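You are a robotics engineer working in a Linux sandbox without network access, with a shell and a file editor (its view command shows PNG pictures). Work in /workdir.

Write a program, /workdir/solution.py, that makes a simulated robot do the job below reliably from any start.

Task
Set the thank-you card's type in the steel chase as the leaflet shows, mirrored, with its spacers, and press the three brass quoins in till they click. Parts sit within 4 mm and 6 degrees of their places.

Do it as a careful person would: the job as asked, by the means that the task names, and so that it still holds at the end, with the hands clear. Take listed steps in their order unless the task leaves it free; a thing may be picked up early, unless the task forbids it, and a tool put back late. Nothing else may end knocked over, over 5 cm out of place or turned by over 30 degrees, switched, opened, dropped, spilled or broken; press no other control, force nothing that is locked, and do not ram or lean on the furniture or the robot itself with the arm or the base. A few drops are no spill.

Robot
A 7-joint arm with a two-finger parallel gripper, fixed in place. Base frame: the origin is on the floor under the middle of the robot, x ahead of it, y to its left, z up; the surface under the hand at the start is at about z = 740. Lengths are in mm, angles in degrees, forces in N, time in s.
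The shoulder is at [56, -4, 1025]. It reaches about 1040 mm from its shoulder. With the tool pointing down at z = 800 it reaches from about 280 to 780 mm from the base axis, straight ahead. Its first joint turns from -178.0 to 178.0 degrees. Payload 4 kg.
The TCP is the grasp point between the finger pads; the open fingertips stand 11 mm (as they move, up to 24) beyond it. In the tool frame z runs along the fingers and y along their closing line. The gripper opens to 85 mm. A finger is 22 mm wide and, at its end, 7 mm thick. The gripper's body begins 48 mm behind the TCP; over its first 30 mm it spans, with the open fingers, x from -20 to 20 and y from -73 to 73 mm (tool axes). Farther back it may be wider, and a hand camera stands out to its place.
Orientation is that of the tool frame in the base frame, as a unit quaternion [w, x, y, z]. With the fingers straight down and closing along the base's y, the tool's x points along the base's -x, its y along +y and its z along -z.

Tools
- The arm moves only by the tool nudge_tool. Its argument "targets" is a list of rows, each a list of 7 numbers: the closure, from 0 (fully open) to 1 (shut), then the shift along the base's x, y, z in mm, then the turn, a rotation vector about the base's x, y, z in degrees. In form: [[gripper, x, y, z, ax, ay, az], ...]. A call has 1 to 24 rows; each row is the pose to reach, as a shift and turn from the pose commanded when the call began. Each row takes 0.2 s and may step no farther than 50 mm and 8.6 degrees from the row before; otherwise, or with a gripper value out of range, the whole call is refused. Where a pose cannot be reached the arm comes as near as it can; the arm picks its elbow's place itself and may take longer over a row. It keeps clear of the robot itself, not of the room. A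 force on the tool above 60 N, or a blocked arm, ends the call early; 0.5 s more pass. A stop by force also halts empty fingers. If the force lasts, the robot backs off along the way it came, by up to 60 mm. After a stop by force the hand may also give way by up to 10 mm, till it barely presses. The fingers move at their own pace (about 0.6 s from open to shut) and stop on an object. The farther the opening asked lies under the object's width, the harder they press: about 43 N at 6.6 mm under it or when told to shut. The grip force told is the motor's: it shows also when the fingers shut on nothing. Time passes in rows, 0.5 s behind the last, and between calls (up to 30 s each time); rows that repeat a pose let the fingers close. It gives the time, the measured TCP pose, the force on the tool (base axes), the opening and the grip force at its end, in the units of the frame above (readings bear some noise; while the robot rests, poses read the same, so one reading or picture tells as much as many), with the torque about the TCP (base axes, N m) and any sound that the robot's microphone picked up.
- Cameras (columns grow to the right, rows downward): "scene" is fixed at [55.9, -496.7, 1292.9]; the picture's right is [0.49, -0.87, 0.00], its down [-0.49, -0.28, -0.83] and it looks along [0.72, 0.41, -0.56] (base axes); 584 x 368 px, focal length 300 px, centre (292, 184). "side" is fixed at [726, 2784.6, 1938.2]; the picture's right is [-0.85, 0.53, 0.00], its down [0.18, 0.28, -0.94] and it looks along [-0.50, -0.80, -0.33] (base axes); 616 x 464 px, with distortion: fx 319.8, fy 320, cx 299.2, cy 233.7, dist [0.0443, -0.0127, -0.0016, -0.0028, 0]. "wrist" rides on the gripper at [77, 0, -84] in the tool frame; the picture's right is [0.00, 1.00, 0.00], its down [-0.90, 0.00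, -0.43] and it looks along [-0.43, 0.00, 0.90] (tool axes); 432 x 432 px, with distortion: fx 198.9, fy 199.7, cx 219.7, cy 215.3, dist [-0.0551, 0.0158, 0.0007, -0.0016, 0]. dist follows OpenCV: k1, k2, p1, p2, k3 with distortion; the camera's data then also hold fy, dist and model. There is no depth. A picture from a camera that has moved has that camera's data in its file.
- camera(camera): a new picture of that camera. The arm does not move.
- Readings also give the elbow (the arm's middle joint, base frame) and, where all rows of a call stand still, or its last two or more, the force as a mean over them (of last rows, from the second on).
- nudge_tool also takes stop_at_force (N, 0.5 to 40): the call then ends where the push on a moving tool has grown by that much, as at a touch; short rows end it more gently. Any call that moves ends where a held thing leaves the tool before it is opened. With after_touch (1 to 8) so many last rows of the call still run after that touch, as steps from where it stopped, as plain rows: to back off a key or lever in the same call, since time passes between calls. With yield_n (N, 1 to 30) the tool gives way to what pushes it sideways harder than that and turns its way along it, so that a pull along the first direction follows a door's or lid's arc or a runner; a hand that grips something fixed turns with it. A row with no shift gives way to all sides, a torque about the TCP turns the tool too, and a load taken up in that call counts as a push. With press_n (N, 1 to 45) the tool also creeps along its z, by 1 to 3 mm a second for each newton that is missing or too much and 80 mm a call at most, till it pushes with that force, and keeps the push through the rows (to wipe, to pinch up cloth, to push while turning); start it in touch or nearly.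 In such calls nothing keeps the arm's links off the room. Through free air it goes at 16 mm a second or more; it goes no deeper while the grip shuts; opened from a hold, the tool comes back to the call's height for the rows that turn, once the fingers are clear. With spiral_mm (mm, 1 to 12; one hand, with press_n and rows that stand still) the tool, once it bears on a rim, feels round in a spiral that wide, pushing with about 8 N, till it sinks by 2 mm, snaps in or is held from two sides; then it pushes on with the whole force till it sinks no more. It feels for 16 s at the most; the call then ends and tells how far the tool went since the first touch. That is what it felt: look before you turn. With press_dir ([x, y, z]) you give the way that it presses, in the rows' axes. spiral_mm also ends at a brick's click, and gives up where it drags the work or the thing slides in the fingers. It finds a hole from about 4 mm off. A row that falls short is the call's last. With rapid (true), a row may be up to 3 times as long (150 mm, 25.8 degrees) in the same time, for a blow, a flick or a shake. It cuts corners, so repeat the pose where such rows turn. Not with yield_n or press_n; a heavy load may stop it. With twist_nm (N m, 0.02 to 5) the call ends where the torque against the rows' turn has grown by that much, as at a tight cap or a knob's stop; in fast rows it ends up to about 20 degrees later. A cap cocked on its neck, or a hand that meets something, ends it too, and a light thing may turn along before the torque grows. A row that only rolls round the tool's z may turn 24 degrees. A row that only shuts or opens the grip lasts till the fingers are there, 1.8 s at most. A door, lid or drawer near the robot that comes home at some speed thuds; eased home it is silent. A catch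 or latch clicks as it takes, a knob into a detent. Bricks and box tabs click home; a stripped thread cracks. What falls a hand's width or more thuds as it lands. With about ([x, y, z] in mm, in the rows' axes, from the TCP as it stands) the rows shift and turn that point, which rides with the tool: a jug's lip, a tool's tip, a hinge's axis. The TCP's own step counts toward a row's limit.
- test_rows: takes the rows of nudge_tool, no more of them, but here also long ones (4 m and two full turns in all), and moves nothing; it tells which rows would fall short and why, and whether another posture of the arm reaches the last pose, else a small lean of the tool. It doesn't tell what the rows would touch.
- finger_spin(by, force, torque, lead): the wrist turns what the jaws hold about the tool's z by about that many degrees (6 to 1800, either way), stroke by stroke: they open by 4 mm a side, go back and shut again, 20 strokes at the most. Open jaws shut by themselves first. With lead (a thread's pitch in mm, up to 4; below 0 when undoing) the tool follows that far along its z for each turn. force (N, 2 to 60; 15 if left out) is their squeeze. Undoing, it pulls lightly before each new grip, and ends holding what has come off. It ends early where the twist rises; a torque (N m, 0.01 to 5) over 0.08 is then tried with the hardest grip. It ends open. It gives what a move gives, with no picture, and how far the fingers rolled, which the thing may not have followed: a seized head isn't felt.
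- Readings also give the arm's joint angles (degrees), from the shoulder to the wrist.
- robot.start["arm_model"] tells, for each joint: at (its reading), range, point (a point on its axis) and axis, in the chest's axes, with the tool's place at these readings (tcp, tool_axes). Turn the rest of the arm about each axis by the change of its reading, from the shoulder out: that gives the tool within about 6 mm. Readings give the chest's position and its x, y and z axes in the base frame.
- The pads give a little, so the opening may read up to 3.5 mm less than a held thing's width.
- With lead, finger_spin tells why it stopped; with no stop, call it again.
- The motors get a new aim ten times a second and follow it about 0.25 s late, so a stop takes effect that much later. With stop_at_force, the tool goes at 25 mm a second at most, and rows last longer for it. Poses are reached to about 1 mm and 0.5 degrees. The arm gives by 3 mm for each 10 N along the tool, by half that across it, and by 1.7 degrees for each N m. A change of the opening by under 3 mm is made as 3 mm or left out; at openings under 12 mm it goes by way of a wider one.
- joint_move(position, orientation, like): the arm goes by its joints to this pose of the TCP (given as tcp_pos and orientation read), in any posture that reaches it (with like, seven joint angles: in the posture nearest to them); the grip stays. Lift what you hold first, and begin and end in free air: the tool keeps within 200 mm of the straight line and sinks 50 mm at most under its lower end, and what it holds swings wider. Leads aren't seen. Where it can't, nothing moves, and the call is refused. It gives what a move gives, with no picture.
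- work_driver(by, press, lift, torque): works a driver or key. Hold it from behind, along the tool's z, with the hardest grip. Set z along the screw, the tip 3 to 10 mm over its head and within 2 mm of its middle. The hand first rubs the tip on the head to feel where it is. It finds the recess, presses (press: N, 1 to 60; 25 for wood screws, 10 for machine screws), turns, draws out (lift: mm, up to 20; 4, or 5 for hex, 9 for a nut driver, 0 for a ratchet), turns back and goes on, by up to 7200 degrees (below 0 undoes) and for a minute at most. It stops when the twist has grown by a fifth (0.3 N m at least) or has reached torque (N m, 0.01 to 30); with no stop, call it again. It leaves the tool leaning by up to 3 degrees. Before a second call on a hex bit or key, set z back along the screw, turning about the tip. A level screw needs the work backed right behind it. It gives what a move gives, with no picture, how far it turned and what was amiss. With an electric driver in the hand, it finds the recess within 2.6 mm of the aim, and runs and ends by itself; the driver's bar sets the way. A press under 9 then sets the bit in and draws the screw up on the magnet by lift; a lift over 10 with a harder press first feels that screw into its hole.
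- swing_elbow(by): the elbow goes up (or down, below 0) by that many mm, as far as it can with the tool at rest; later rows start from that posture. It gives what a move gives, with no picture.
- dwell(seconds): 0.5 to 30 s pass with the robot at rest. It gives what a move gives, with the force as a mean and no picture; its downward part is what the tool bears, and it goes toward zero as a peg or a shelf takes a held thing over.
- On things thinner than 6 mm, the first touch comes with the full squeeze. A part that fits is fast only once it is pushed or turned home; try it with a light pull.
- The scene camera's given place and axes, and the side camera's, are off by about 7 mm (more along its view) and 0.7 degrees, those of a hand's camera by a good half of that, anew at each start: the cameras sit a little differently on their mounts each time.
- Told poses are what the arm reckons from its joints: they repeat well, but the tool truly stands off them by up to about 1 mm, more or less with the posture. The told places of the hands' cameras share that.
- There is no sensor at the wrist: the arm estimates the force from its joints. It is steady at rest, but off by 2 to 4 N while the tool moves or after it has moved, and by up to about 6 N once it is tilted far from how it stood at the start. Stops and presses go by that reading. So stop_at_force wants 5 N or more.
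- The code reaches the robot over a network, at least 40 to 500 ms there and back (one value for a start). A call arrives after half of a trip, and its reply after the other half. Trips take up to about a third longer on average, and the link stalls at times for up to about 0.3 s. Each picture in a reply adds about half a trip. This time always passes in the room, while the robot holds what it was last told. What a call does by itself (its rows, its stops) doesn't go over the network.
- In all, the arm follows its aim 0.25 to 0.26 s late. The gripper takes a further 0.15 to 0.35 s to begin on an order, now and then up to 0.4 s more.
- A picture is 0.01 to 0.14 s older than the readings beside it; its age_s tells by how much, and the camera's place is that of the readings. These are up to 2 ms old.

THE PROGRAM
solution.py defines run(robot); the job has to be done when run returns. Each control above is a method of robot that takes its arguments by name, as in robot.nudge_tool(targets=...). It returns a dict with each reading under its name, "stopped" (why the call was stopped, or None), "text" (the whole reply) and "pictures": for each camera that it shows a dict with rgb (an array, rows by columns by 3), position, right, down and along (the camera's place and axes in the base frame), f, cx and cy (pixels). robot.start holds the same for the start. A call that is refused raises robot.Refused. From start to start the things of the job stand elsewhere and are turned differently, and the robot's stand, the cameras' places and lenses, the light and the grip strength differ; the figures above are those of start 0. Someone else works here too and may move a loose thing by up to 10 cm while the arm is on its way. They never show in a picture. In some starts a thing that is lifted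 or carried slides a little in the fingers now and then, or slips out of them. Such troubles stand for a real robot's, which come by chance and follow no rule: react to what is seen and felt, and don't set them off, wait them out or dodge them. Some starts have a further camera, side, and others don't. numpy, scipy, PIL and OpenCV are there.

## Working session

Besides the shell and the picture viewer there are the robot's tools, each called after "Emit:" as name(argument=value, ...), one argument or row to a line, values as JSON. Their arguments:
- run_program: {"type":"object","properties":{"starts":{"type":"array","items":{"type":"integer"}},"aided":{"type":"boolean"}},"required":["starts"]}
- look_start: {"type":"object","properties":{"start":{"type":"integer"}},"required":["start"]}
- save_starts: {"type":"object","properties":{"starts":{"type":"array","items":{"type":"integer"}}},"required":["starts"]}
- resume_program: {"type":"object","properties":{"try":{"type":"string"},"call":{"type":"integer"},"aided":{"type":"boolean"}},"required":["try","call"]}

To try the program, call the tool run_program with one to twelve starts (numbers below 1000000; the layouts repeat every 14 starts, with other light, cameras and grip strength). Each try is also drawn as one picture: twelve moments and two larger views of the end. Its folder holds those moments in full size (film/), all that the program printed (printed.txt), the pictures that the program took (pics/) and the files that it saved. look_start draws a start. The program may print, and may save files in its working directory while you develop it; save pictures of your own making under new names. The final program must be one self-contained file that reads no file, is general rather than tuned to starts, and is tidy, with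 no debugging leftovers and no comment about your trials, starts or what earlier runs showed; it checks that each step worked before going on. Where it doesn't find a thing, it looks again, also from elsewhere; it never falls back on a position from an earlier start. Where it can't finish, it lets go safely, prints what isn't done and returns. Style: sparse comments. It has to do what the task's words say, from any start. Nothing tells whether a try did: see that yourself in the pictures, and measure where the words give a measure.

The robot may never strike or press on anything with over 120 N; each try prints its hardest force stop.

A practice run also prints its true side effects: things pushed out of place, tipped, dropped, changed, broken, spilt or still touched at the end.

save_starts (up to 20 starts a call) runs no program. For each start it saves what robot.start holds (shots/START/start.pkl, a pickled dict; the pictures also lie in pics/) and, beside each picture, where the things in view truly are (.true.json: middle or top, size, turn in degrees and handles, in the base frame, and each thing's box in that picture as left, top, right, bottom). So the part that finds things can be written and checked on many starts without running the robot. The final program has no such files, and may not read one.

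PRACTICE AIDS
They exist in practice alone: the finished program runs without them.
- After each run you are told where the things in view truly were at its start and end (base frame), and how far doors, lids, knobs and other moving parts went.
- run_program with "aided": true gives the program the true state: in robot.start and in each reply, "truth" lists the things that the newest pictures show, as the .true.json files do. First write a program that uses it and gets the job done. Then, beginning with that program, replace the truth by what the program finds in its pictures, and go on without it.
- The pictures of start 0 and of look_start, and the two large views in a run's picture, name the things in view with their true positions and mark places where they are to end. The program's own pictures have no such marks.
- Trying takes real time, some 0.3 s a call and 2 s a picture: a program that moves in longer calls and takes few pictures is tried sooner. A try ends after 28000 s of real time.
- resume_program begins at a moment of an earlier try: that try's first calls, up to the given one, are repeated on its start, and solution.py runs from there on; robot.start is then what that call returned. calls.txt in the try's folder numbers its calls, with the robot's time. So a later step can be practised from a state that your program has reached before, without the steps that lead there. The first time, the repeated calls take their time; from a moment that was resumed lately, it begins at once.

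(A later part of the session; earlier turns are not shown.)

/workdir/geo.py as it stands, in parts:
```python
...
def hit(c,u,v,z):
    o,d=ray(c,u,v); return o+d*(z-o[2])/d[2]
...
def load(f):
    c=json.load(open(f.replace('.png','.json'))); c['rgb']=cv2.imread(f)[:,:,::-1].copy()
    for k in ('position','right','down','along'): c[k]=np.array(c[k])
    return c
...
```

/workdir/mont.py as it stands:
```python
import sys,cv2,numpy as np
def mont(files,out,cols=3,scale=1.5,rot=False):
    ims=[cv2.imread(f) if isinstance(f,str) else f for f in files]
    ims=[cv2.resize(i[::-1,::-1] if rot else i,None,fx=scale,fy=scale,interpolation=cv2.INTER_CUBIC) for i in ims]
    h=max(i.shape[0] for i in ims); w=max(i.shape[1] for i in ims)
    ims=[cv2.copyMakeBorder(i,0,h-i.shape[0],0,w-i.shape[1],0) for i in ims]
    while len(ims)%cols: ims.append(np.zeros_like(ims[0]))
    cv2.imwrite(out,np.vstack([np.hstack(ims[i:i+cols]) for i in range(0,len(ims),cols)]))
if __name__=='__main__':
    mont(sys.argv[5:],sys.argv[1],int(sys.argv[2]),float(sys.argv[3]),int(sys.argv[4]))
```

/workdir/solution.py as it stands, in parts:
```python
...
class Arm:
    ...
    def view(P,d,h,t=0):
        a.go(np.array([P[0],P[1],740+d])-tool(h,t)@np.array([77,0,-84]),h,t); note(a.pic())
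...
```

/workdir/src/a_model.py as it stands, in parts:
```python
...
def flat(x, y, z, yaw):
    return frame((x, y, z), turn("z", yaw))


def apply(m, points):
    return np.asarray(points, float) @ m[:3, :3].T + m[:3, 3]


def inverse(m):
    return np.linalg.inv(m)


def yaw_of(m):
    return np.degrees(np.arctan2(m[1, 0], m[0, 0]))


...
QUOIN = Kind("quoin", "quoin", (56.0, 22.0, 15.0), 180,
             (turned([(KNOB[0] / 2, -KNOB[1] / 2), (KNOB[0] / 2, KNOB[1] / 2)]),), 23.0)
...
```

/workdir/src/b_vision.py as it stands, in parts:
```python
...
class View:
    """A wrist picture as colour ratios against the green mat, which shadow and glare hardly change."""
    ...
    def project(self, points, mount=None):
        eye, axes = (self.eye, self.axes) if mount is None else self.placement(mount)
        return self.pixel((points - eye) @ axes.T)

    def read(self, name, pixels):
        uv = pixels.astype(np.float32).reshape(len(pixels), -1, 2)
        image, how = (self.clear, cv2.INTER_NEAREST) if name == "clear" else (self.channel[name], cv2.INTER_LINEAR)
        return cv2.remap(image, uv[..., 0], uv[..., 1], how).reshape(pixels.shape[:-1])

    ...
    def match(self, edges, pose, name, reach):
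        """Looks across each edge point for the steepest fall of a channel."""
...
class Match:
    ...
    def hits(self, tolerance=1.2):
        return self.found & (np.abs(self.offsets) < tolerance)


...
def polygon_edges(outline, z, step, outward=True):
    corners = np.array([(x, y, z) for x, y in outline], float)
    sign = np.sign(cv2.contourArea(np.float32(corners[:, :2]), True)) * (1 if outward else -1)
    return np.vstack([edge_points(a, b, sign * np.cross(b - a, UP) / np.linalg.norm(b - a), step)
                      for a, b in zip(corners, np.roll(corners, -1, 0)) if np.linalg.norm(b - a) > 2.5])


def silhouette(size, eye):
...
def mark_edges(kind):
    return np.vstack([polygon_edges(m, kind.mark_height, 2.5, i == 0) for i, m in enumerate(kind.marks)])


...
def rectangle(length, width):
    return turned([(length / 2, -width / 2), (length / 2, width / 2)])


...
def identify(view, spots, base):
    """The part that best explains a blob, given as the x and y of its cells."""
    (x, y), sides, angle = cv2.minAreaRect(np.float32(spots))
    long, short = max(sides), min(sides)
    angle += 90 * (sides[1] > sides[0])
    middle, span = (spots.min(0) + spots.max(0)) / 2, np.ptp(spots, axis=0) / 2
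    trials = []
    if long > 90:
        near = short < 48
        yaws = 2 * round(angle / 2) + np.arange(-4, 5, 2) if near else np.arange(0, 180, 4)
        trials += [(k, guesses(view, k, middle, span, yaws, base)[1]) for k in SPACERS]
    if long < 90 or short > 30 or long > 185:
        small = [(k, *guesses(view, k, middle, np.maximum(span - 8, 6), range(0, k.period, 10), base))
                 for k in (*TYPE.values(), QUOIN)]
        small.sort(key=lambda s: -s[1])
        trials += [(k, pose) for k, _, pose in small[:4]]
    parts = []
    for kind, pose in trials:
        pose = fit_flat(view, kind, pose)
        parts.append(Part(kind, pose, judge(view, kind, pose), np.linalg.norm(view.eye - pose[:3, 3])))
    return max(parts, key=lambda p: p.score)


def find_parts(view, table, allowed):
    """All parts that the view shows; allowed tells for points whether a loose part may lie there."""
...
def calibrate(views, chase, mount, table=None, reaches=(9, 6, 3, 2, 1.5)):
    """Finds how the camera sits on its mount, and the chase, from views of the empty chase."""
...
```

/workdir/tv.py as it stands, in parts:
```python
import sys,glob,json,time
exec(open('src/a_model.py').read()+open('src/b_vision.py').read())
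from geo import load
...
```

View /workdir/start0/pics/000_scene.png

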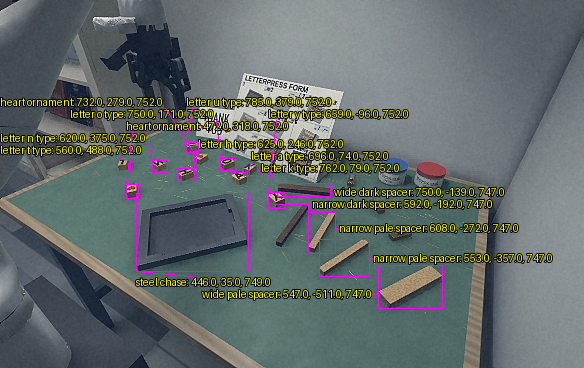

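```bash
cd /workdir && ls runs/007_start1 runs/007_start1/pics shots/1 shots/1/pics; python3 mont.py v/s1.png 4 1 0 $(ls runs/007_start1/pics/*wrist.png | sed -n 2,13p); python3 -c "
import json;T=json.load(open('runs/007_start1/truth.json'))
for t in T: print(t)
"; cat shots/1/pics/000_scene.true.json | head -c 1500
```

```text
runs/007_start1:
calls.txt
dev.txt
film
film.png
m.npy
mount.npy
pics
printed.txt
solution.py
truth.json

runs/007_start1/pics:
000_scene.json
000_scene.png
000_wrist.json
000_wrist.png
004_wrist.json
004_wrist.png
006_wrist.json
006_wrist.png
009_wrist.json
009_wrist.png
011_wrist.json
011_wrist.png
014_wrist.json
014_wrist.png
016_wrist.json
016_wrist.png
018_wrist.json
018_wrist.png
021_wrist.json
021_wrist.png
023_wrist.json
023_wrist.png
026_wrist.json
026_wrist.png
028_wrist.json
028_wrist.png
031_wrist.json
031_wrist.png
033_wrist.json
033_wrist.png
036_wrist.json
036_wrist.png
038_wrist.json
038_wrist.png
040_wrist.json
040_wrist.png
043_wrist.json
043_wrist.png
045_wrist.json
045_wrist.png
048_wrist.json
048_wrist.png

shots/1:
pics
start.pkl

shots/1/pics:
000_scene.json
000_scene.png
000_scene.true.json
000_wrist.json
000_wrist.png
000_wrist.true.json
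{'name': 'steel chase', 'centre': [624.0, -101.0, 749.0], 'size': [254.0, 213.0, 19.0], 'yaw': -90.0, 'tilt': 0, 'foot_top_z': [740.0, 759.0]}
{'name': 'wide dark spacer', 'centre': [582.0, -426.0, 747.0], 'size': [166.0, 25.0, 15.0], 'yaw': -180.0, 'tilt': 0, 'foot_top_z': [740.0, 755.0]}
{'name': 'narrow dark spacer', 'centre': [580.0, -281.0, 747.0], 'size': [166.0, 17.0, 15.0], 'yaw': -175.0, 'tilt': 0, 'foot_top_z': [740.0, 755.0]}
{'name': 'wide pale spacer', 'centre': [937.0, -336.0, 747.0], 'size': [151.0, 34.0, 15.0], 'yaw': -175.0, 'tilt': 0, 'foot_top_z': [740.0, 755.0]}
{'name': 'letter t type', 'centre': [579.0, 225.0, 752.0], 'size': [27.0, 42.0, 23.0], 'yaw': -48.0, 'tilt': 0, 'foot_top_z': [740.0, 763.0]}
{'name': 'letter h type', 'centre': [467.0, 203.0, 752.0], 'size': [32.0, 42.0, 23.0], 'yaw': -81.0, 'tilt': 0, 'foot_top_z': [740.0, 763.0]}
{'name': 'letter a type', 'centre': [432.0, 74.0, 752.0], 'size': [33.0, 42.0, 23.0], 'yaw': -20.0, 'tilt': 0, 'foot_top_z': [740.0, 763.0]}
{'name': 'letter n type', 'centre': [469.0, -83.0, 752.0], 'size': [30.0, 42.0, 23.0], 'yaw': 165.0, 'tilt': 0, 'foot_top_z': [740.0, 763.0]}
{'name': 'letter k type', 'centre': [643.0, 92.0, 752.0], 'size': [28.0, 42.0, 23.0], 'yaw': 131.0, 'tilt': 0, 'foot_top_z': [740.0, 763.0]}
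{'name': 'narrow pale spacer', 'centre': [504.0, -348.0, 747.0], 'size': [151.0, 17.0, 15.0], 'yaw': 12.0, 'tilt': 0, 'foot_top_z': [740.0, 755.0]}
{'name': 'heart ornament', 'centre': [560.0, 115.0, 752.0], 'size': [29.0, 42.0, 23.0], 'yaw': -46.0, 'tilt': 0, 'foot_top_z': [740.0, 763.0]}
{'name': 'letter y type', 'centre': [779.0, 80.0, 752.0], 'size': [32.0, 42.0, 23.0], 'yaw': 154.0, 'tilt': 0, 'foot_top_z': [740.0, 763.0]}
{'name': 'letter o type', 'centre': [786.0, -35.0, 752.0], 'size': [31.0, 42.0, 23.0], 'yaw': -127.0, 'tilt': 0, 'foot_top_z': [740.0, 763.0]}
{'name': 'letter u type', 'centre': [644.0, 311.0, 752.0], 'size': [29.0, 42.0, 23.0], 'yaw': -89.0, 'tilt': 0, 'foot_top_z': [740.0, 763.0]}
{'name': 'heart ornament', 'centre': [448.0, -15.0, 752.0], 'size': [29.0, 42.0, 23.0], 'yaw': -172.0, 'tilt': 0, 'foot_top_z': [740.0, 763.0]}
{'name': 'narrow pale spacer', 'centre': [687.0, -555.0, 747.0], 'size': [151.0, 17.0, 15.0], 'yaw': 166.0, 'tilt': 0, 'foot_top_z': [740.0, 755.0]}
{"time_s": 0.0, "things": [{"name": "steel chase", "centre": [624.0, -101.0, 749.0], "size": [254.0, 213.0, 19.0], "yaw": -90.0, "tilt": 0, "foot_top_z": [740.0, 759.0], "box": [174, 143, 284, 218]}, {"name": "wide dark spacer", "centre": [582.0, -426.0, 747.0], "size": [166.0, 25.0, 15.0], "yaw": -180.0, "tilt": 0, "foot_top_z": [740.0, 755.0], "box": [308, 202, 340, 257]}, {"name": "narrow dark spacer", "centre": [580.0, -281.0, 747.0], "size": [166.0, 17.0, 15.0], "yaw": -175.0, "tilt": 0, "foot_top_z": [740.0, 755.0], "box": [259, 185, 290, 234]}, {"name": "wide pale spacer", "centre": [937.0, -336.0, 747.0], "size": [151.0, 34.0, 15.0], "yaw": -175.0, "tilt": 0, "foot_top_z": [740.0, 755.0], "box": [326, 129, 346, 158]}, {"name": "letter t type", "centre": [579.0, 225.0, 752.0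], "size": [27.0, 42.0, 23.0], "yaw": -48.0, "tilt": 0, "foot_top_z": [740.0, 763.0], "box": [137, 146, 150, 160]}, {"name": "letter h type", "centre": [467.0, 203.0, 752.0], "size": [32.0, 42.0, 23.0], "yaw": -81.0, "tilt": 0, "foot_top_z": [740.0, 763.0], "box": [108, 168, 129, 184]}, {"name": "letter a type", "centre": [432.0, 74.0, 752.0], "size": [33.0, 42.0, 23.0], "yaw": -20.0, "tilt": 0, "foot_top_z": [740.0, 763.0], "box": [129, 189, 149, 208]}, {"name": "letter n type", "centre": [469.0, -83.0, 752.0], "size": [30.0, 42.0, 23.0], "yaw": 165.0, "tilt": 0, "foot_top_z": [740.0, 763.0], "box": [182, 200, 202, 219]}, {"name": "letter k type", "centre": [643.0, 92.0, 752.0], "size": [28.0, 42.0
```

View /workdir/v/s1.png

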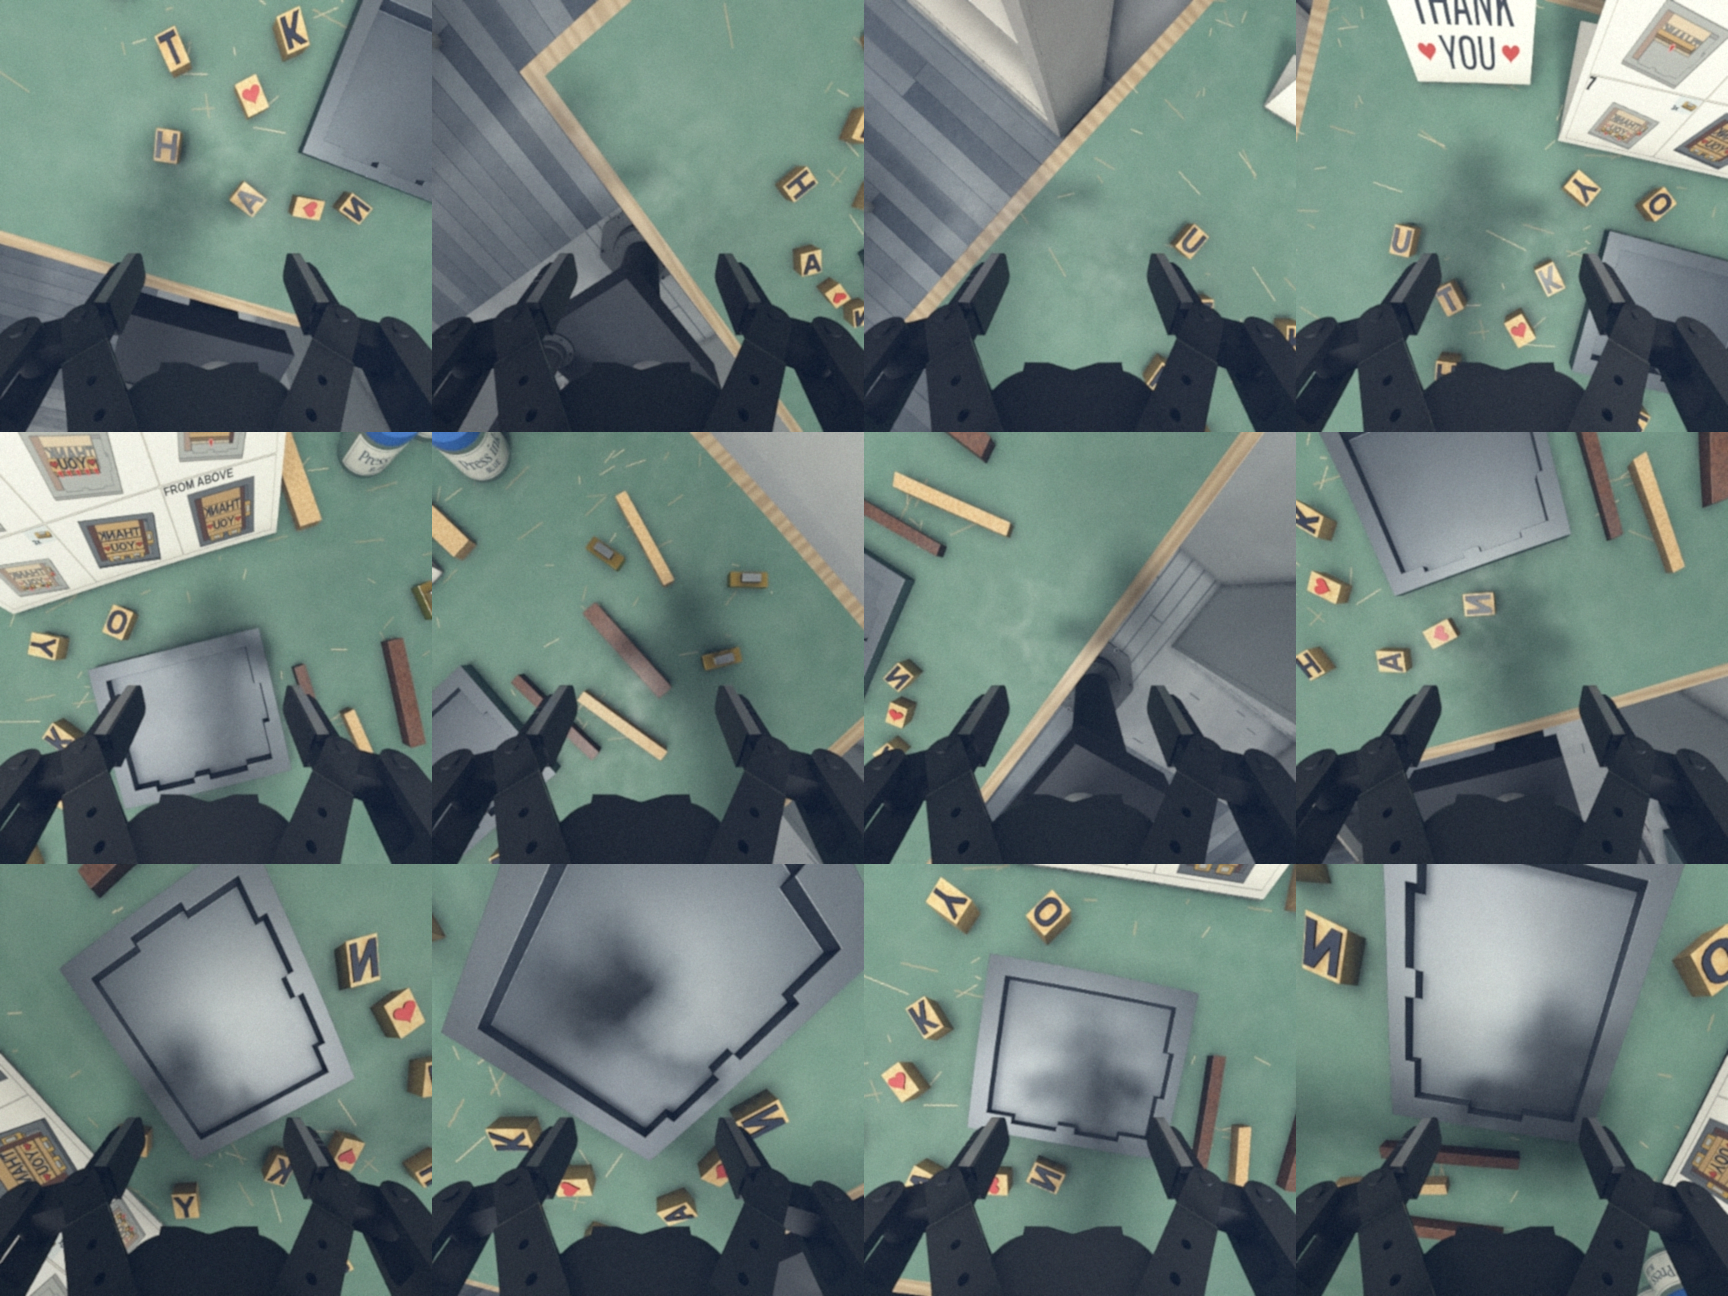

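```bash
cd /workdir && ls v; ls runs/003_start0/pics runs/004_start0/pics runs/006_start0/pics | grep png; python3 mont.py v/s6.png 4 1 0 $(ls runs/006_start0/pics/*wrist.png | sed -n 2,17p)
```

```text
a.png
b.png
s1.png
000_scene.png
000_side.png
000_wrist.png
002_wrist.png
004_wrist.png
007_wrist.png
009_wrist.png
011_wrist.png
014_wrist.png
016_wrist.png
018_wrist.png
022_wrist.png
025_wrist.png
027_wrist.png
030_wrist.png
032_wrist.png
034_wrist.png
000_scene.png
000_side.png
000_wrist.png
005_wrist.png
007_wrist.png
010_wrist.png
012_wrist.png
014_wrist.png
017_wrist.png
019_wrist.png
022_wrist.png
024_wrist.png
030_wrist.png
032_wrist.png
034_wrist.png
037_wrist.png
039_wrist.png
042_wrist.png
000_scene.png
000_side.png
000_wrist.png
004_wrist.png
007_wrist.png
009_wrist.png
012_wrist.png
061_wrist.png
063_wrist.png
066_wrist.png
068_wrist.png
071_wrist.png
```

View /workdir/v/s6.png

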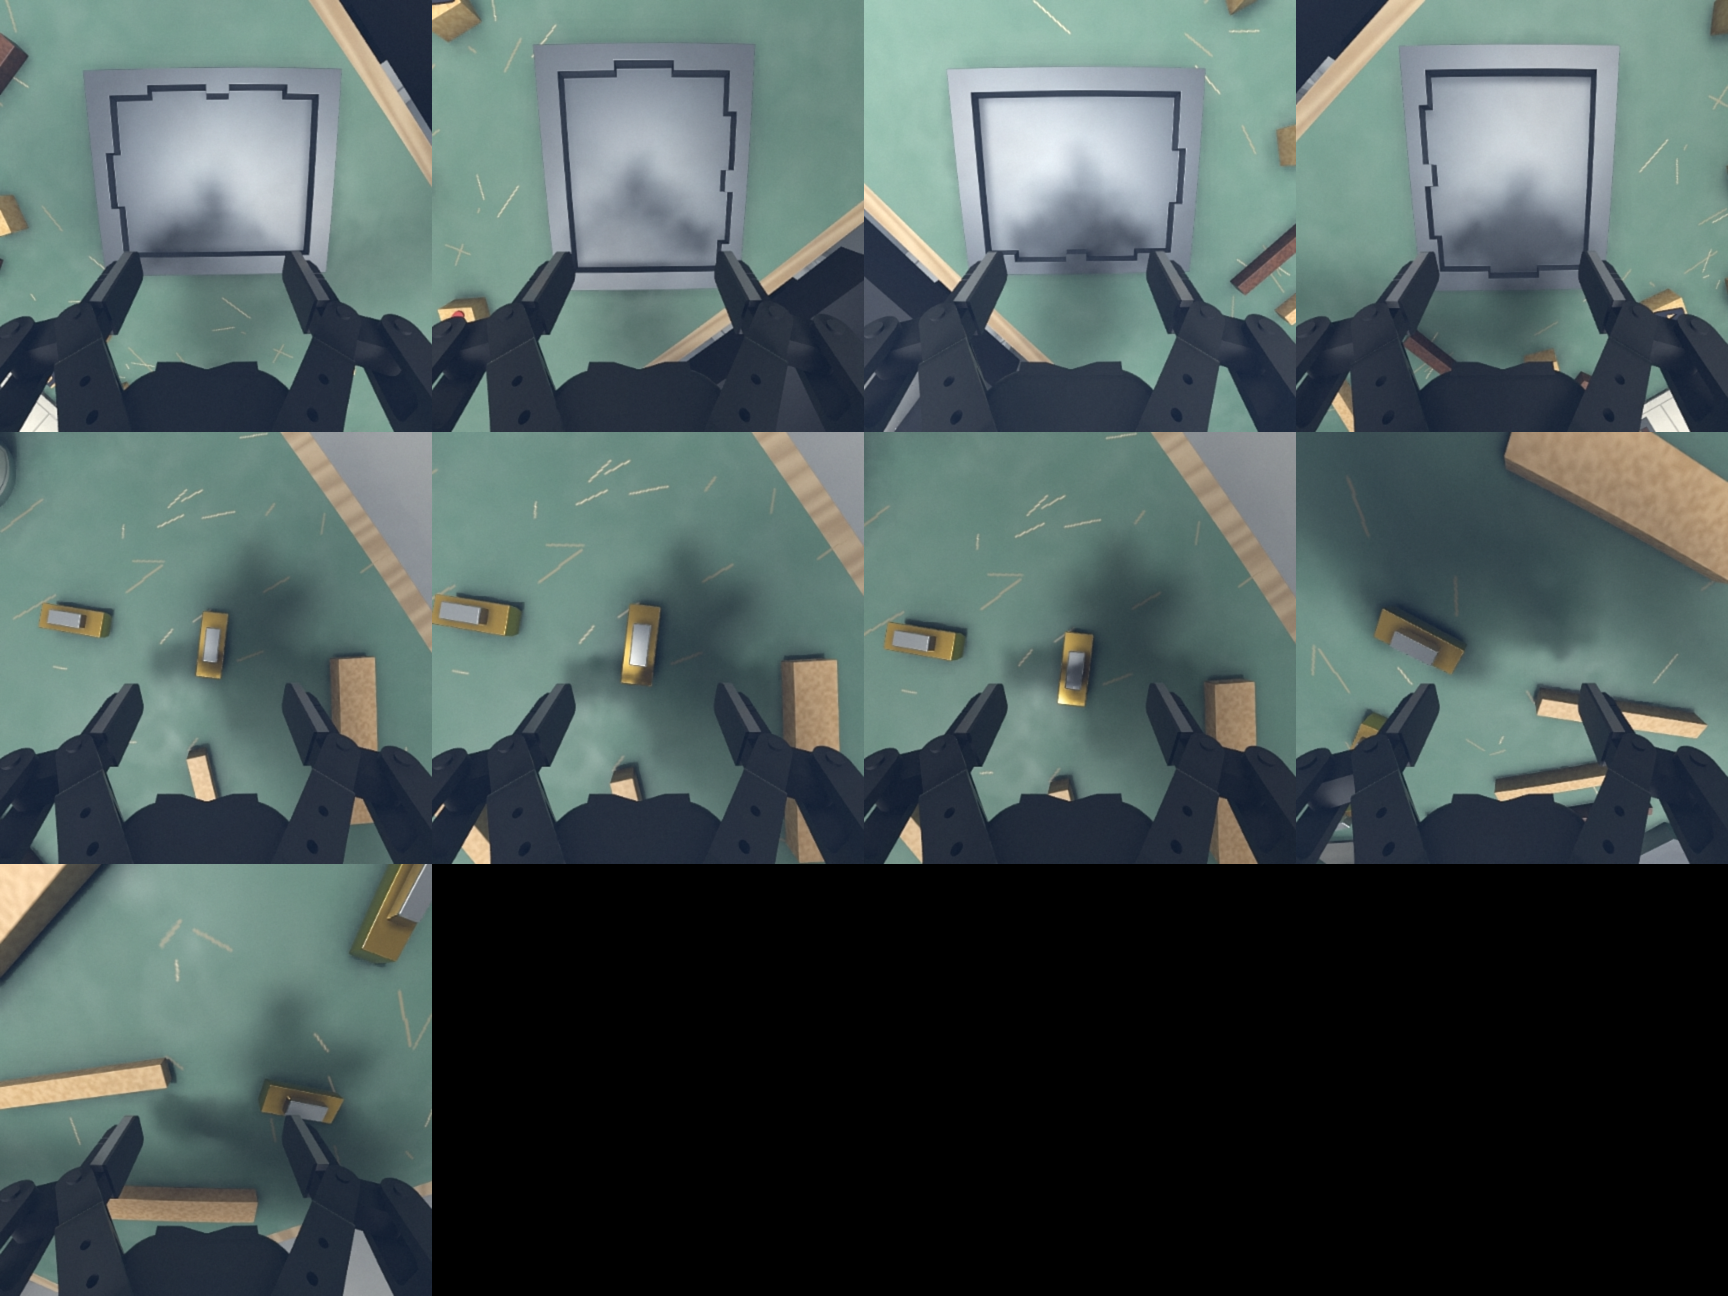

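```bash
cd /workdir && python3 - <<'E'
s=open('src/b_vision.py').read()
s=s.replace("    if long < 90 or short > 30 or long > 185:","    if long <= 90 or short > 30 or long > 185:")
open('src/b_vision.py','w').write(s)
E
cat > tq.py <<'E'
import sys,glob,json,time
exec(open('src/a_model.py').read()+open('src/b_vision.py').read())
from geo import load
np.set_printoptions(precision=2,suppress=True,linewidth=200)
F=sorted(glob.glob('runs/006_start0/pics/*wrist.png'))[1:]
V=[View(load(f),85,np.zeros(6)) for f in F]
c,m,q=max([calibrate(V[:4],flat(446,35,740,a),np.zeros(6),740) for a in (-45,-135,45,135,-40,-50,-130,-140)],key=lambda r:r[2])
print(c[:3,3],yaw_of(c),m,q)
V=[View(v.picture,85,m) for v in V]
ims=[]
for v in V[4:]:
    for p in find_parts(v,740,lambda P:np.ones(len(P),bool)):
        print(p.kind.name,p.at,round(yaw_of(p.pose),1),round(p.score,2),round(p.distance))
        if p.kind is QUOIN:
            u=v.project(p.at+[0,0,12]).round().astype(int);S=8;R=60
            im=cv2.getRectSubPix(v.picture['rgb'][:,:,::-1].copy(),(2*R+1,2*R+1),(float(u[0]),float(u[1])));im=cv2.resize(im,None,fx=S/2,fy=S/2,interpolation=cv2.INTER_CUBIC)
            for E in (silhouette(QUOIN.size,apply(inverse(p.pose),v.eye)),mark_edges(QUOIN),polygon_edges(rectangle(56,22),15,4)):
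                for w in v.project(apply(p.pose,E[:,:3])): cv2.circle(im,tuple(np.int32(((w-u+R+.5)*S/2).round())),1,(0,0,255),-1)
            ims.append(im)
from mont import mont
mont(ims[:9],'v/a.png',3,1)
E
python3 tq.py; python3 tv.py 1 2 3 4 5 6 7
```

```text
[446.36  35.2  740.  ] -40.34732134040526 [ 3.75  0.34  1.9  -0.05 -0.43  0.  ] 0.9952718676122931
quoin [ 780.09 -368.    740.  ] 45.6 0.73 224
quoin [ 778.71 -369.46  740.  ] 45.7 0.71 199
quoin [ 779.18 -368.75  740.  ] 45.7 0.7 208
1 chase [ 623.53 -100.84  740.16] -90.09 [624.0, -101.0, 749.0] -90.0 [ 3.86 -1.72  0.04  0.19  0.02  0.07] [np.float64(0.53), np.float64(0.99)] 0.6
   BAD 1 narrow dark spacer [315.43 532.28 740.  ] 0.81 351 letter h type 362.5 81.3
   BAD 4 narrow pale spacer [ 938.83 -344.59  740.  ] 0.72 412 wide pale spacer 8.8 -0.2
   BAD 6 N [473.06 -79.37 740.  ] 0.82 441 letter n type 5.4 -0.1
   BAD 7 narrow pale spacer [248.11   5.49 740.  ] 0.67 400 letter a type 196.2 -70.7
   missing ['narrow dark spacer', 'wide pale spacer'] quoins []
   min best 0.79 min n 1 [0.4  1.15 2.59 0.04 0.4  1.43 0.78 0.93 1.  ] s/view 1.0
2 chase [472.43 -93.18 739.89] -4.85 [473.0, -94.0, 749.0] -5.0 [-2.51 -1.22 -5.24  0.22 -0.1   0.34] [np.float64(0.43), np.float64(0.98)] 0.6
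   BAD 4 narrow dark spacer [ 871.75 -349.07  740.  ] 0.67 390 wide dark spacer 3.9 -0.8
   BAD 5 wide dark spacer [ 868.66 -344.77  740.  ] 0.67 444 wide dark spacer 3.3 -1.6
   missing ['wide dark spacer', 'heart ornament'] quoins [((17, -7), array([0.66]))]
   min best 0.66 min n 1 [0.36 1.2  2.31 0.01 0.41 1.16 0.83 0.95 1.  ] s/view 0.85
3 chase [452.13 -22.17 740.8 ] -177.88 [452.0, -22.0, 749.0] -178.0 [ 2.19  1.48  2.68 -0.09 -0.16 -0.28] [np.float64(0.48), np.float64(1.0)] 0.6
   BAD 3 H [789.34 179.64 740.  ] 0.67 307 letter n type 1.4 4.1
   missing ['wide dark spacer', 'letter n type', 'narrow pale spacer', 'letter u type'] quoins [((19, -7), array([0.68, 0.8 ])), ((17, 0), array([0.67]))]
   min best 0.67 min n 1 [0.43 1.38 2.43 0.1  0.43 1.45 0.87 0.95 1.  ] s/view 0.9
4 chase [ 623.4  -151.33  740.36] -89.65 [624.0, -151.0, 749.0] -90.0 [-3.62  0.56 -0.54 -0.36 -0.58  0.56] [np.float64(0.5), np.float64(0.99)] 0.6
   BAD 2 wide dark spacer [550.73 486.38 740.  ] 0.68 303 letter a type 209.6 -89.6
   missing ['narrow dark spacer', 'heart ornament', 'heart ornament'] quoins [((20, -8), array([0.64]))]
   min best 0.64 min n 1 [0.41 1.66 2.65 0.04 0.4  1.57 0.79 0.95 1.  ] s/view 1.0
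5 chase [635.71  14.86 740.49] -84.23 [636.0, 14.0, 749.0] -84.0 [-0.64 -6.77 -7.26  0.37  0.23  0.46] [np.float64(0.33), np.float64(1.0)] 0.6
   BAD 9 O [436.83  93.76 740.  ] 0.77 283 letter u type 3.3 -3.6
   missing ['wide dark spacer', 'narrow dark spacer', 'wide pale spacer', 'heart ornament'] quoins []
   min best 0.76 min n 2 [0.33 1.46 2.77 0.03 0.39 1.39 0.76 0.94 1.  ] s/view 0.98
6 chase [ 626.58 -146.46  742.48] -90.11 [627.0, -146.0, 749.0] -90.0 [ 2.28 -0.49 -0.52 -0.12  0.24  0.19] [np.float64(0.53), np.float64(0.99)] 0.6
   BAD 2 wide dark spacer [530.19 485.87 740.  ] 0.74 303 letter u type 155.9 -8.0
   BAD 4 narrow dark spacer [ 791.42 -485.08  740.  ] 0.66 442 wide dark spacer 1.4 -0.7
   BAD 4 narrow pale spacer [ 640.57 -352.47  740.  ] 0.98 361 narrow pale spacer 3.5 -0.3
   BAD 5 wide pale spacer [ 760.29 -608.41  740.  ] 1.0 388 wide pale spacer 4.1 0.2
   BAD 5 wide dark spacer [ 792.8  -486.72  740.  ] 0.79 378 wide dark spacer 3.3 0.3
   BAD 10 narrow pale spacer [ 640.91 -351.94  740.  ] 0.98 330 narrow pale spacer 3.1 -0.1
   missing ['wide dark spacer', 'wide pale spacer', 'letter a type'] quoins [((12, -12), array([0.85])), ((17, -11), array([0.87]))]
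   min best 0.83 min n 1 [0.34 1.3  2.34 0.06 0.33 1.33 0.9  0.95 0.98] s/view 1.02
7 chase [550.02 -62.13 739.99] -170.64 [550.0, -62.0, 749.0] -171.0 [ 1.88  0.49 -2.96  0.04 -0.38  0.29] [np.float64(0.51), np.float64(0.99)] 0.6
   BAD 3 K [ 737.63 -145.86  740.  ] 0.93 433 letter k type 3.2 1.2
   BAD 4 narrow pale spacer [ 648.62 -414.38  740.  ] 1.0 399 narrow pale spacer 3.5 0.5
   BAD 4 narrow dark spacer [ 641.87 -350.97  740.  ] 1.0 364 wide dark spacer 5.7 0.7
   BAD 5 wide dark spacer [ 638.74 -342.52  740.  ] 0.82 334 wide dark spacer 3.5 0.2
   missing ['wide dark spacer', 'narrow dark spacer', 'narrow pale spacer'] quoins []
   min best 0.93 min n 1 [0.53 1.24 2.61 0.08 0.44 1.92 0.91 0.96 0.99] s/view 0.94
```

View /workdir/v/a.png

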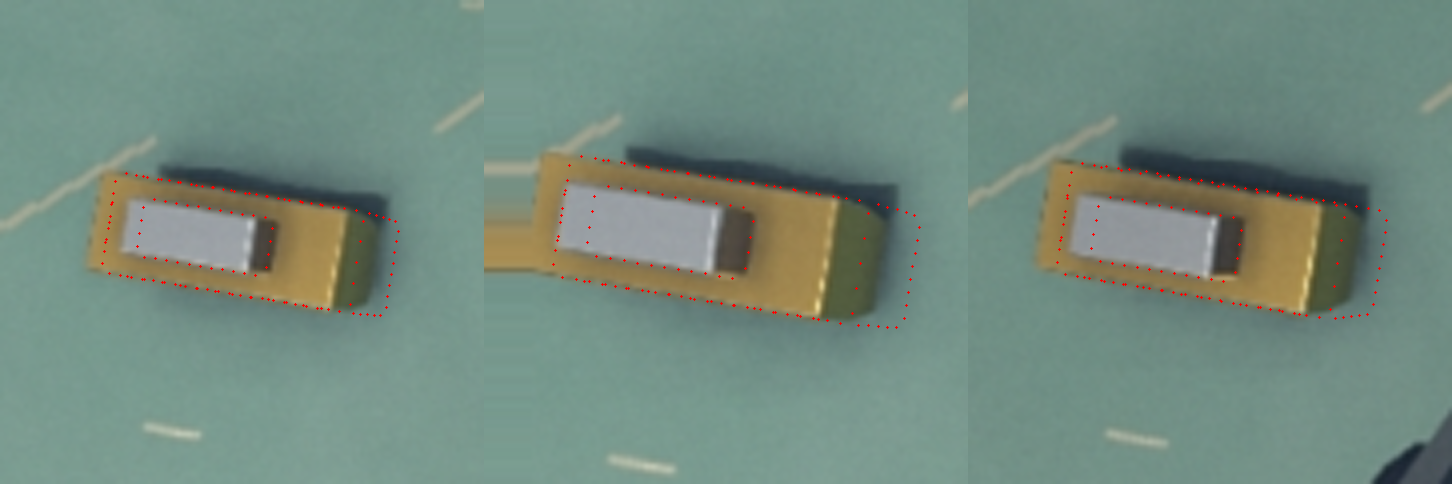

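```bash
cd /workdir && python3 - <<'E'
import cv2,numpy as np
from mont import mont
def crop(f,x,y,r=55,S=4.5):
    im=cv2.imread(f);im=cv2.getRectSubPix(im,(2*r,2*r),(x,y));im=np.uint8(255*(im/255.)**0.75);return cv2.resize(im,None,fx=S,fy=S,interpolation=cv2.INTER_CUBIC)
P='runs/006_start0/pics/'
ims=[crop(P+'061_wrist.png',212,215),crop(P+'063_wrist.png',208,213),crop(P+'066_wrist.png',212,237),crop(P+'068_wrist.png',124,208),crop(P+'071_wrist.png',302,237),crop(P+'071_wrist.png',385,50)]
mont(ims,'v/a.png',3,1)
E
grep -n -i quoin -r runs/*/printed.txt runs/*/dev.txt shots/*/pics/*.true.json | head -c 1500
```

```text
(no output)
```

View /workdir/v/a.png

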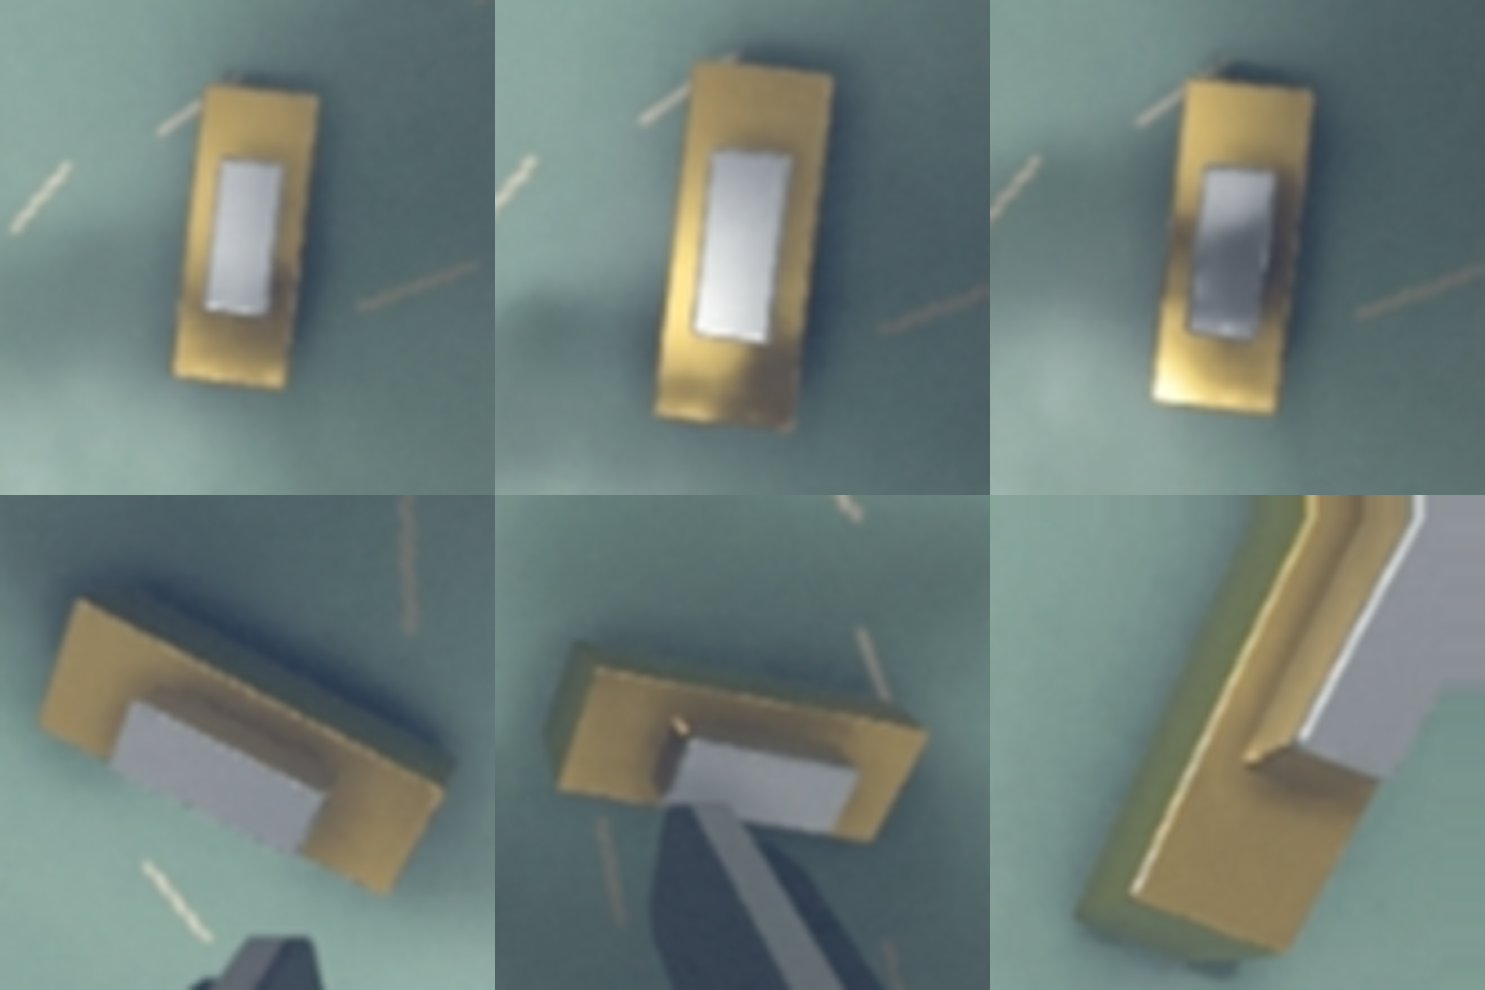

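```bash
cd /workdir && cat > tq.py <<'E'
import sys,glob,json,time
exec(open('src/a_model.py').read()+open('src/b_vision.py').read())
from geo import load,ray,tri,hit
np.set_printoptions(precision=2,suppress=True,linewidth=200)
F=sorted(glob.glob('runs/006_start0/pics/*wrist.png'))[1:]
V=[View(load(f),85,np.zeros(6)) for f in F]
c,m,q=calibrate(V[:4],flat(446,35,740,-40),np.zeros(6),740)
V=[View(v.picture,85,m) for v in V][4:]
def cam(v):
    c=dict(v.picture);c['position']=v.eye;c['right'],c['down'],c['along']=v.axes;return c
for v,(x,y) in zip(V,[(212,215),(208,213),(212,237),(124,208),(302,237)]): print(hit(cam(v),x,y,760),v.eye)
print(hit(cam(V[4]),400,40,760))
A=hit(cam(V[0]),212,215,760);B=hit(cam(V[0]),66,188,763);C=hit(cam(V[3]),120,215,763)
print(A,B,C)
def E(d):
    return polygon_edges(rectangle(d[0],d[1]),d[2],2),polygon_edges(rectangle(d[3],d[4]),d[5],2)
from mont import mont
ims=[]
poses=[]
for P in (A,B,C):
    best=None
    for yaw in range(0,180,5):
        p=flat(P[0],P[1],740,yaw)
        s=sum(v.match(E([56,22,15,28,12,23])[0],p,'warm',3).hits(2).sum() for v in V)
        if best is None or s>best[0]: best=(s,yaw)
    poses+=[P[0],P[1],best[1]]
x=np.array([56,22,15,28,12,23,*poses],float)
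for reach in (6,4,3,2,2,1.5):
    d=x[:6].copy();M=[]
    for k in range(3):
        for v in V:
            p=flat(x[6+3*k],x[7+3*k],740,x[8+3*k])
            for j,(e,ch) in enumerate(zip(E(d),('warm','blue'))): M.append((k,j,v.match(e,p,ch,reach)))
    def res(y):
        out=[]
        for k,j,mm in M:
            pts=mm.points*(y[3*j:3*j+3]/d[3*j:3*j+3]);f=mm.found
            p=flat(y[6+3*k],y[7+3*k],740,y[8+3*k])
            out.append(((mm.view.project(apply(p,pts[f]))-mm.pixels[f])*mm.normals[f]).sum(1))
        return np.concatenate(out)
    r=least_squares(res,x,loss='cauchy',f_scale=reach/4);x=r.x;print(x,np.median(abs(r.fun)),len(r.fun))
for k in range(3):
  for v in V:
    p=flat(x[6+3*k],x[7+3*k],740,x[8+3*k]);u=v.project(p[:3,3]+[0,0,12]).round().astype(int);S=8;R=45
    if not(20<u[0]<412 and 20<u[1]<300): continue
    im=cv2.getRectSubPix(v.picture['rgb'][:,:,::-1].copy(),(2*R+1,2*R+1),(float(u[0]),float(u[1])));im=cv2.resize(im,None,fx=S/2,fy=S/2,interpolation=cv2.INTER_CUBIC)
    for e in (*E(x),polygon_edges(rectangle(x[0],x[1]),0,6)):
        for w in v.project(apply(p,e[:,:3])): cv2.circle(im,tuple(np.int32(((w-u+R+.5)*S/2).round())),1,(0,0,255),-1)
    ims.append(im)
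mont(ims,'v/a.png',4,1)
E
python3 tq.py
```

```text
[ 692.33 -452.33  760.  ] [ 690.65 -456.67  924.92]
[ 693.96 -452.98  760.  ] [ 689.95 -457.97  894.52]
[ 693.91 -454.26  760.  ] [ 705.85 -467.57  908.12]
[ 689.65 -456.44  760.  ] [ 622.9  -495.13  873.34]
[ 695.11 -446.26  760.  ] [ 681.48 -357.65  873.92]
[ 772.87 -368.52  760.  ]
[ 692.33 -452.33  760.  ] [ 780.01 -366.31  763.  ] [ 692.15 -453.43  763.  ]
[  56.46   22.66   15.04   28.33   12.27   23.14  694.29 -452.95  138.34  782.32 -365.84   45.7   694.28 -453.12  138.14] 0.22670313207579143 1379
[  56.4    22.61   15.01   28.27   12.25   23.18  694.26 -453.01  138.24  782.29 -365.82   45.74  694.26 -453.01  138.23] 0.20920302005109087 1378
[  56.44   22.61   15.     28.25   12.23   23.22  694.25 -453.02  138.22  782.27 -365.84   45.68  694.26 -453.03  138.22] 0.19596648756057045 1368
[  56.51   22.6    14.99   28.22   12.22   23.3   694.25 -453.04  138.21  782.24 -365.87   45.56  694.25 -453.04  138.21] 0.18317637694282754 1363
[  56.51   22.6    14.98   28.22   12.22   23.3   694.25 -453.04  138.21  782.24 -365.87   45.56  694.25 -453.04  138.21] 0.1908726488381206 1361
[  56.55   22.59   15.     28.22   12.21   23.35  694.25 -453.06  138.21  782.22 -365.91   45.52  694.25 -453.06  138.2 ] 0.1831403593465195 1356
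```

View /workdir/v/a.png

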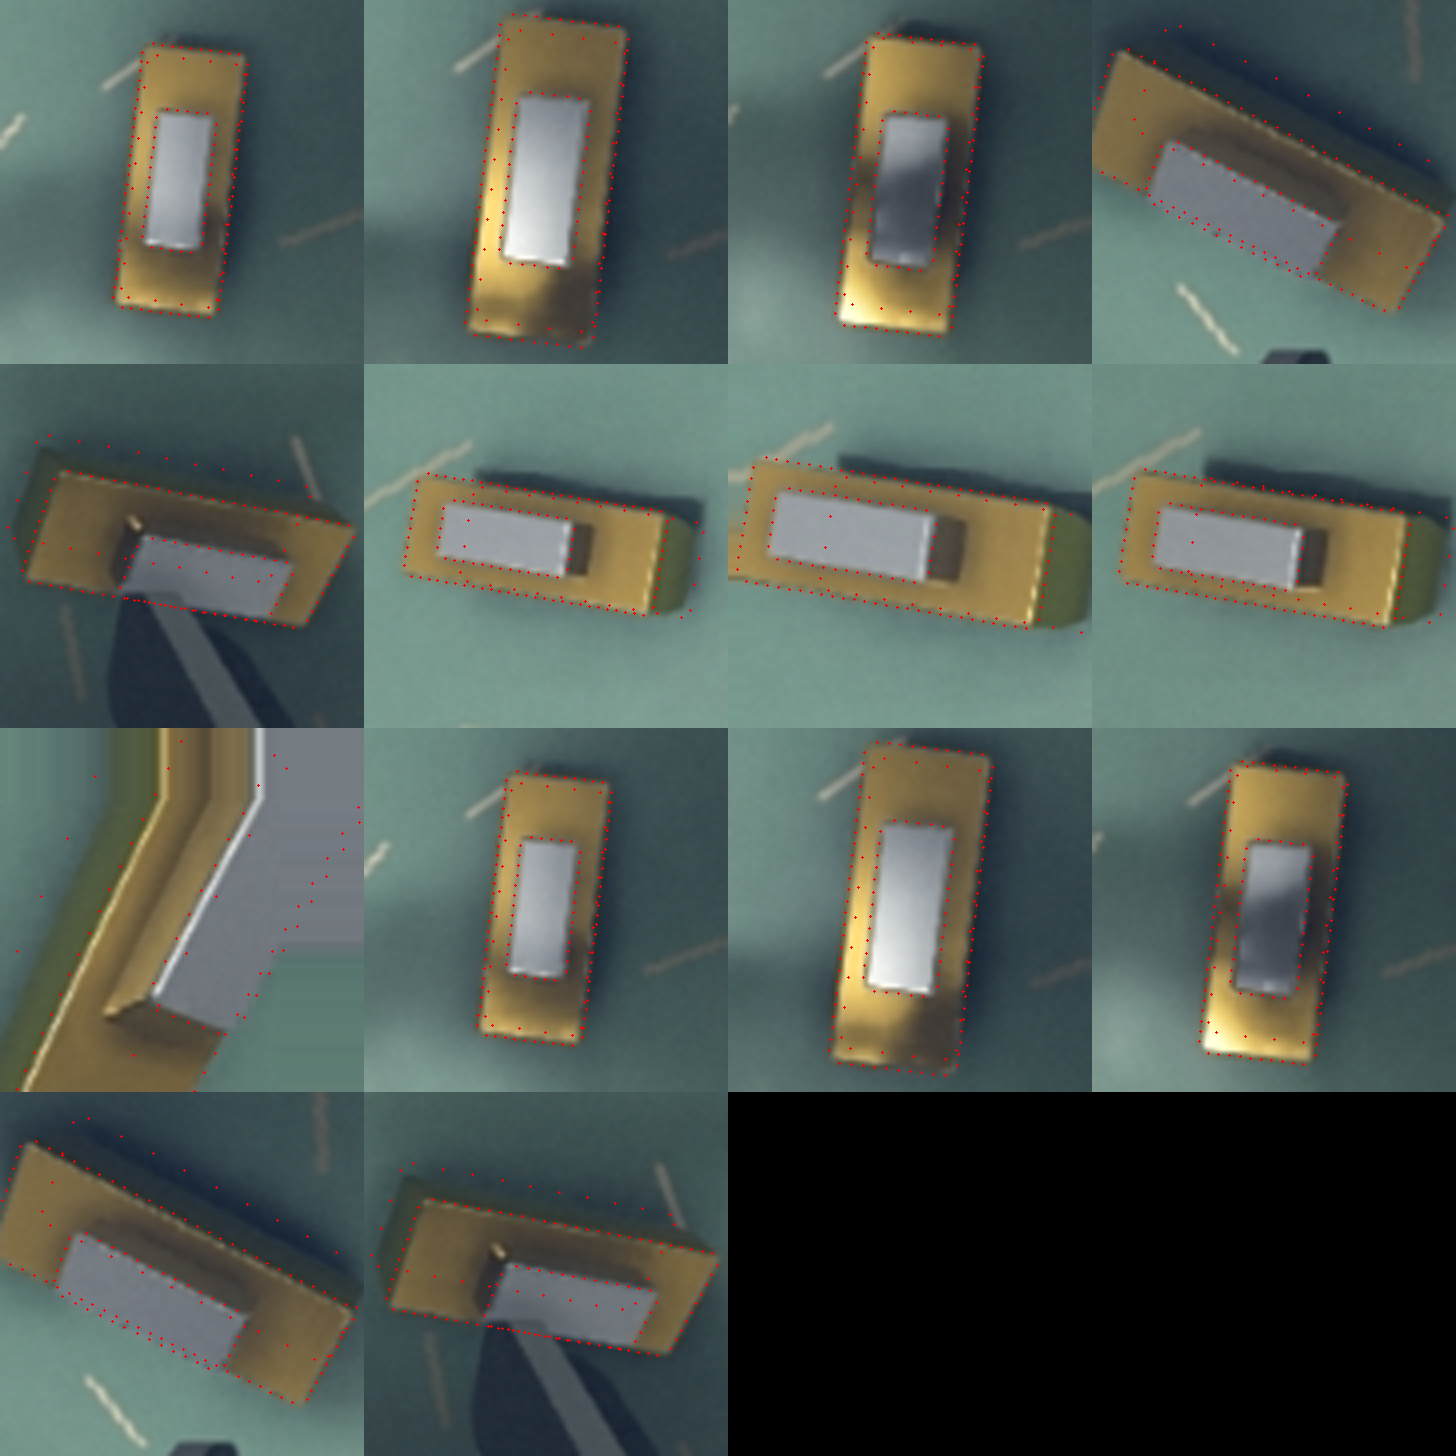

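```bash
cd /workdir && cat > tc.py <<'E'
import sys,glob,json,time
exec(open('src/a_model.py').read()+open('src/b_vision.py').read())
from geo import load
from mont import mont
ims=[]
for st,i in [(1,5),(5,5),(7,5),(3,5)]:
    v=View(load(sorted(glob.glob(f'runs/007_start{st}/pics/*wrist.png'))[1+i]),85,np.load(f'runs/007_start{st}/m.npy'))
    ims.append(v.picture['rgb'][:330,:,::-1].copy())
    for ch in ('red','warm','yellow'):
        ims.append(cv2.applyColorMap(np.uint8(np.clip((v.channel[ch][:330]+0.05)/0.3,0,1)*255),cv2.COLORMAP_TURBO))
mont(ims,'v/a.png',4,1)
E
python3 tc.py
```

```text
(no output)
```

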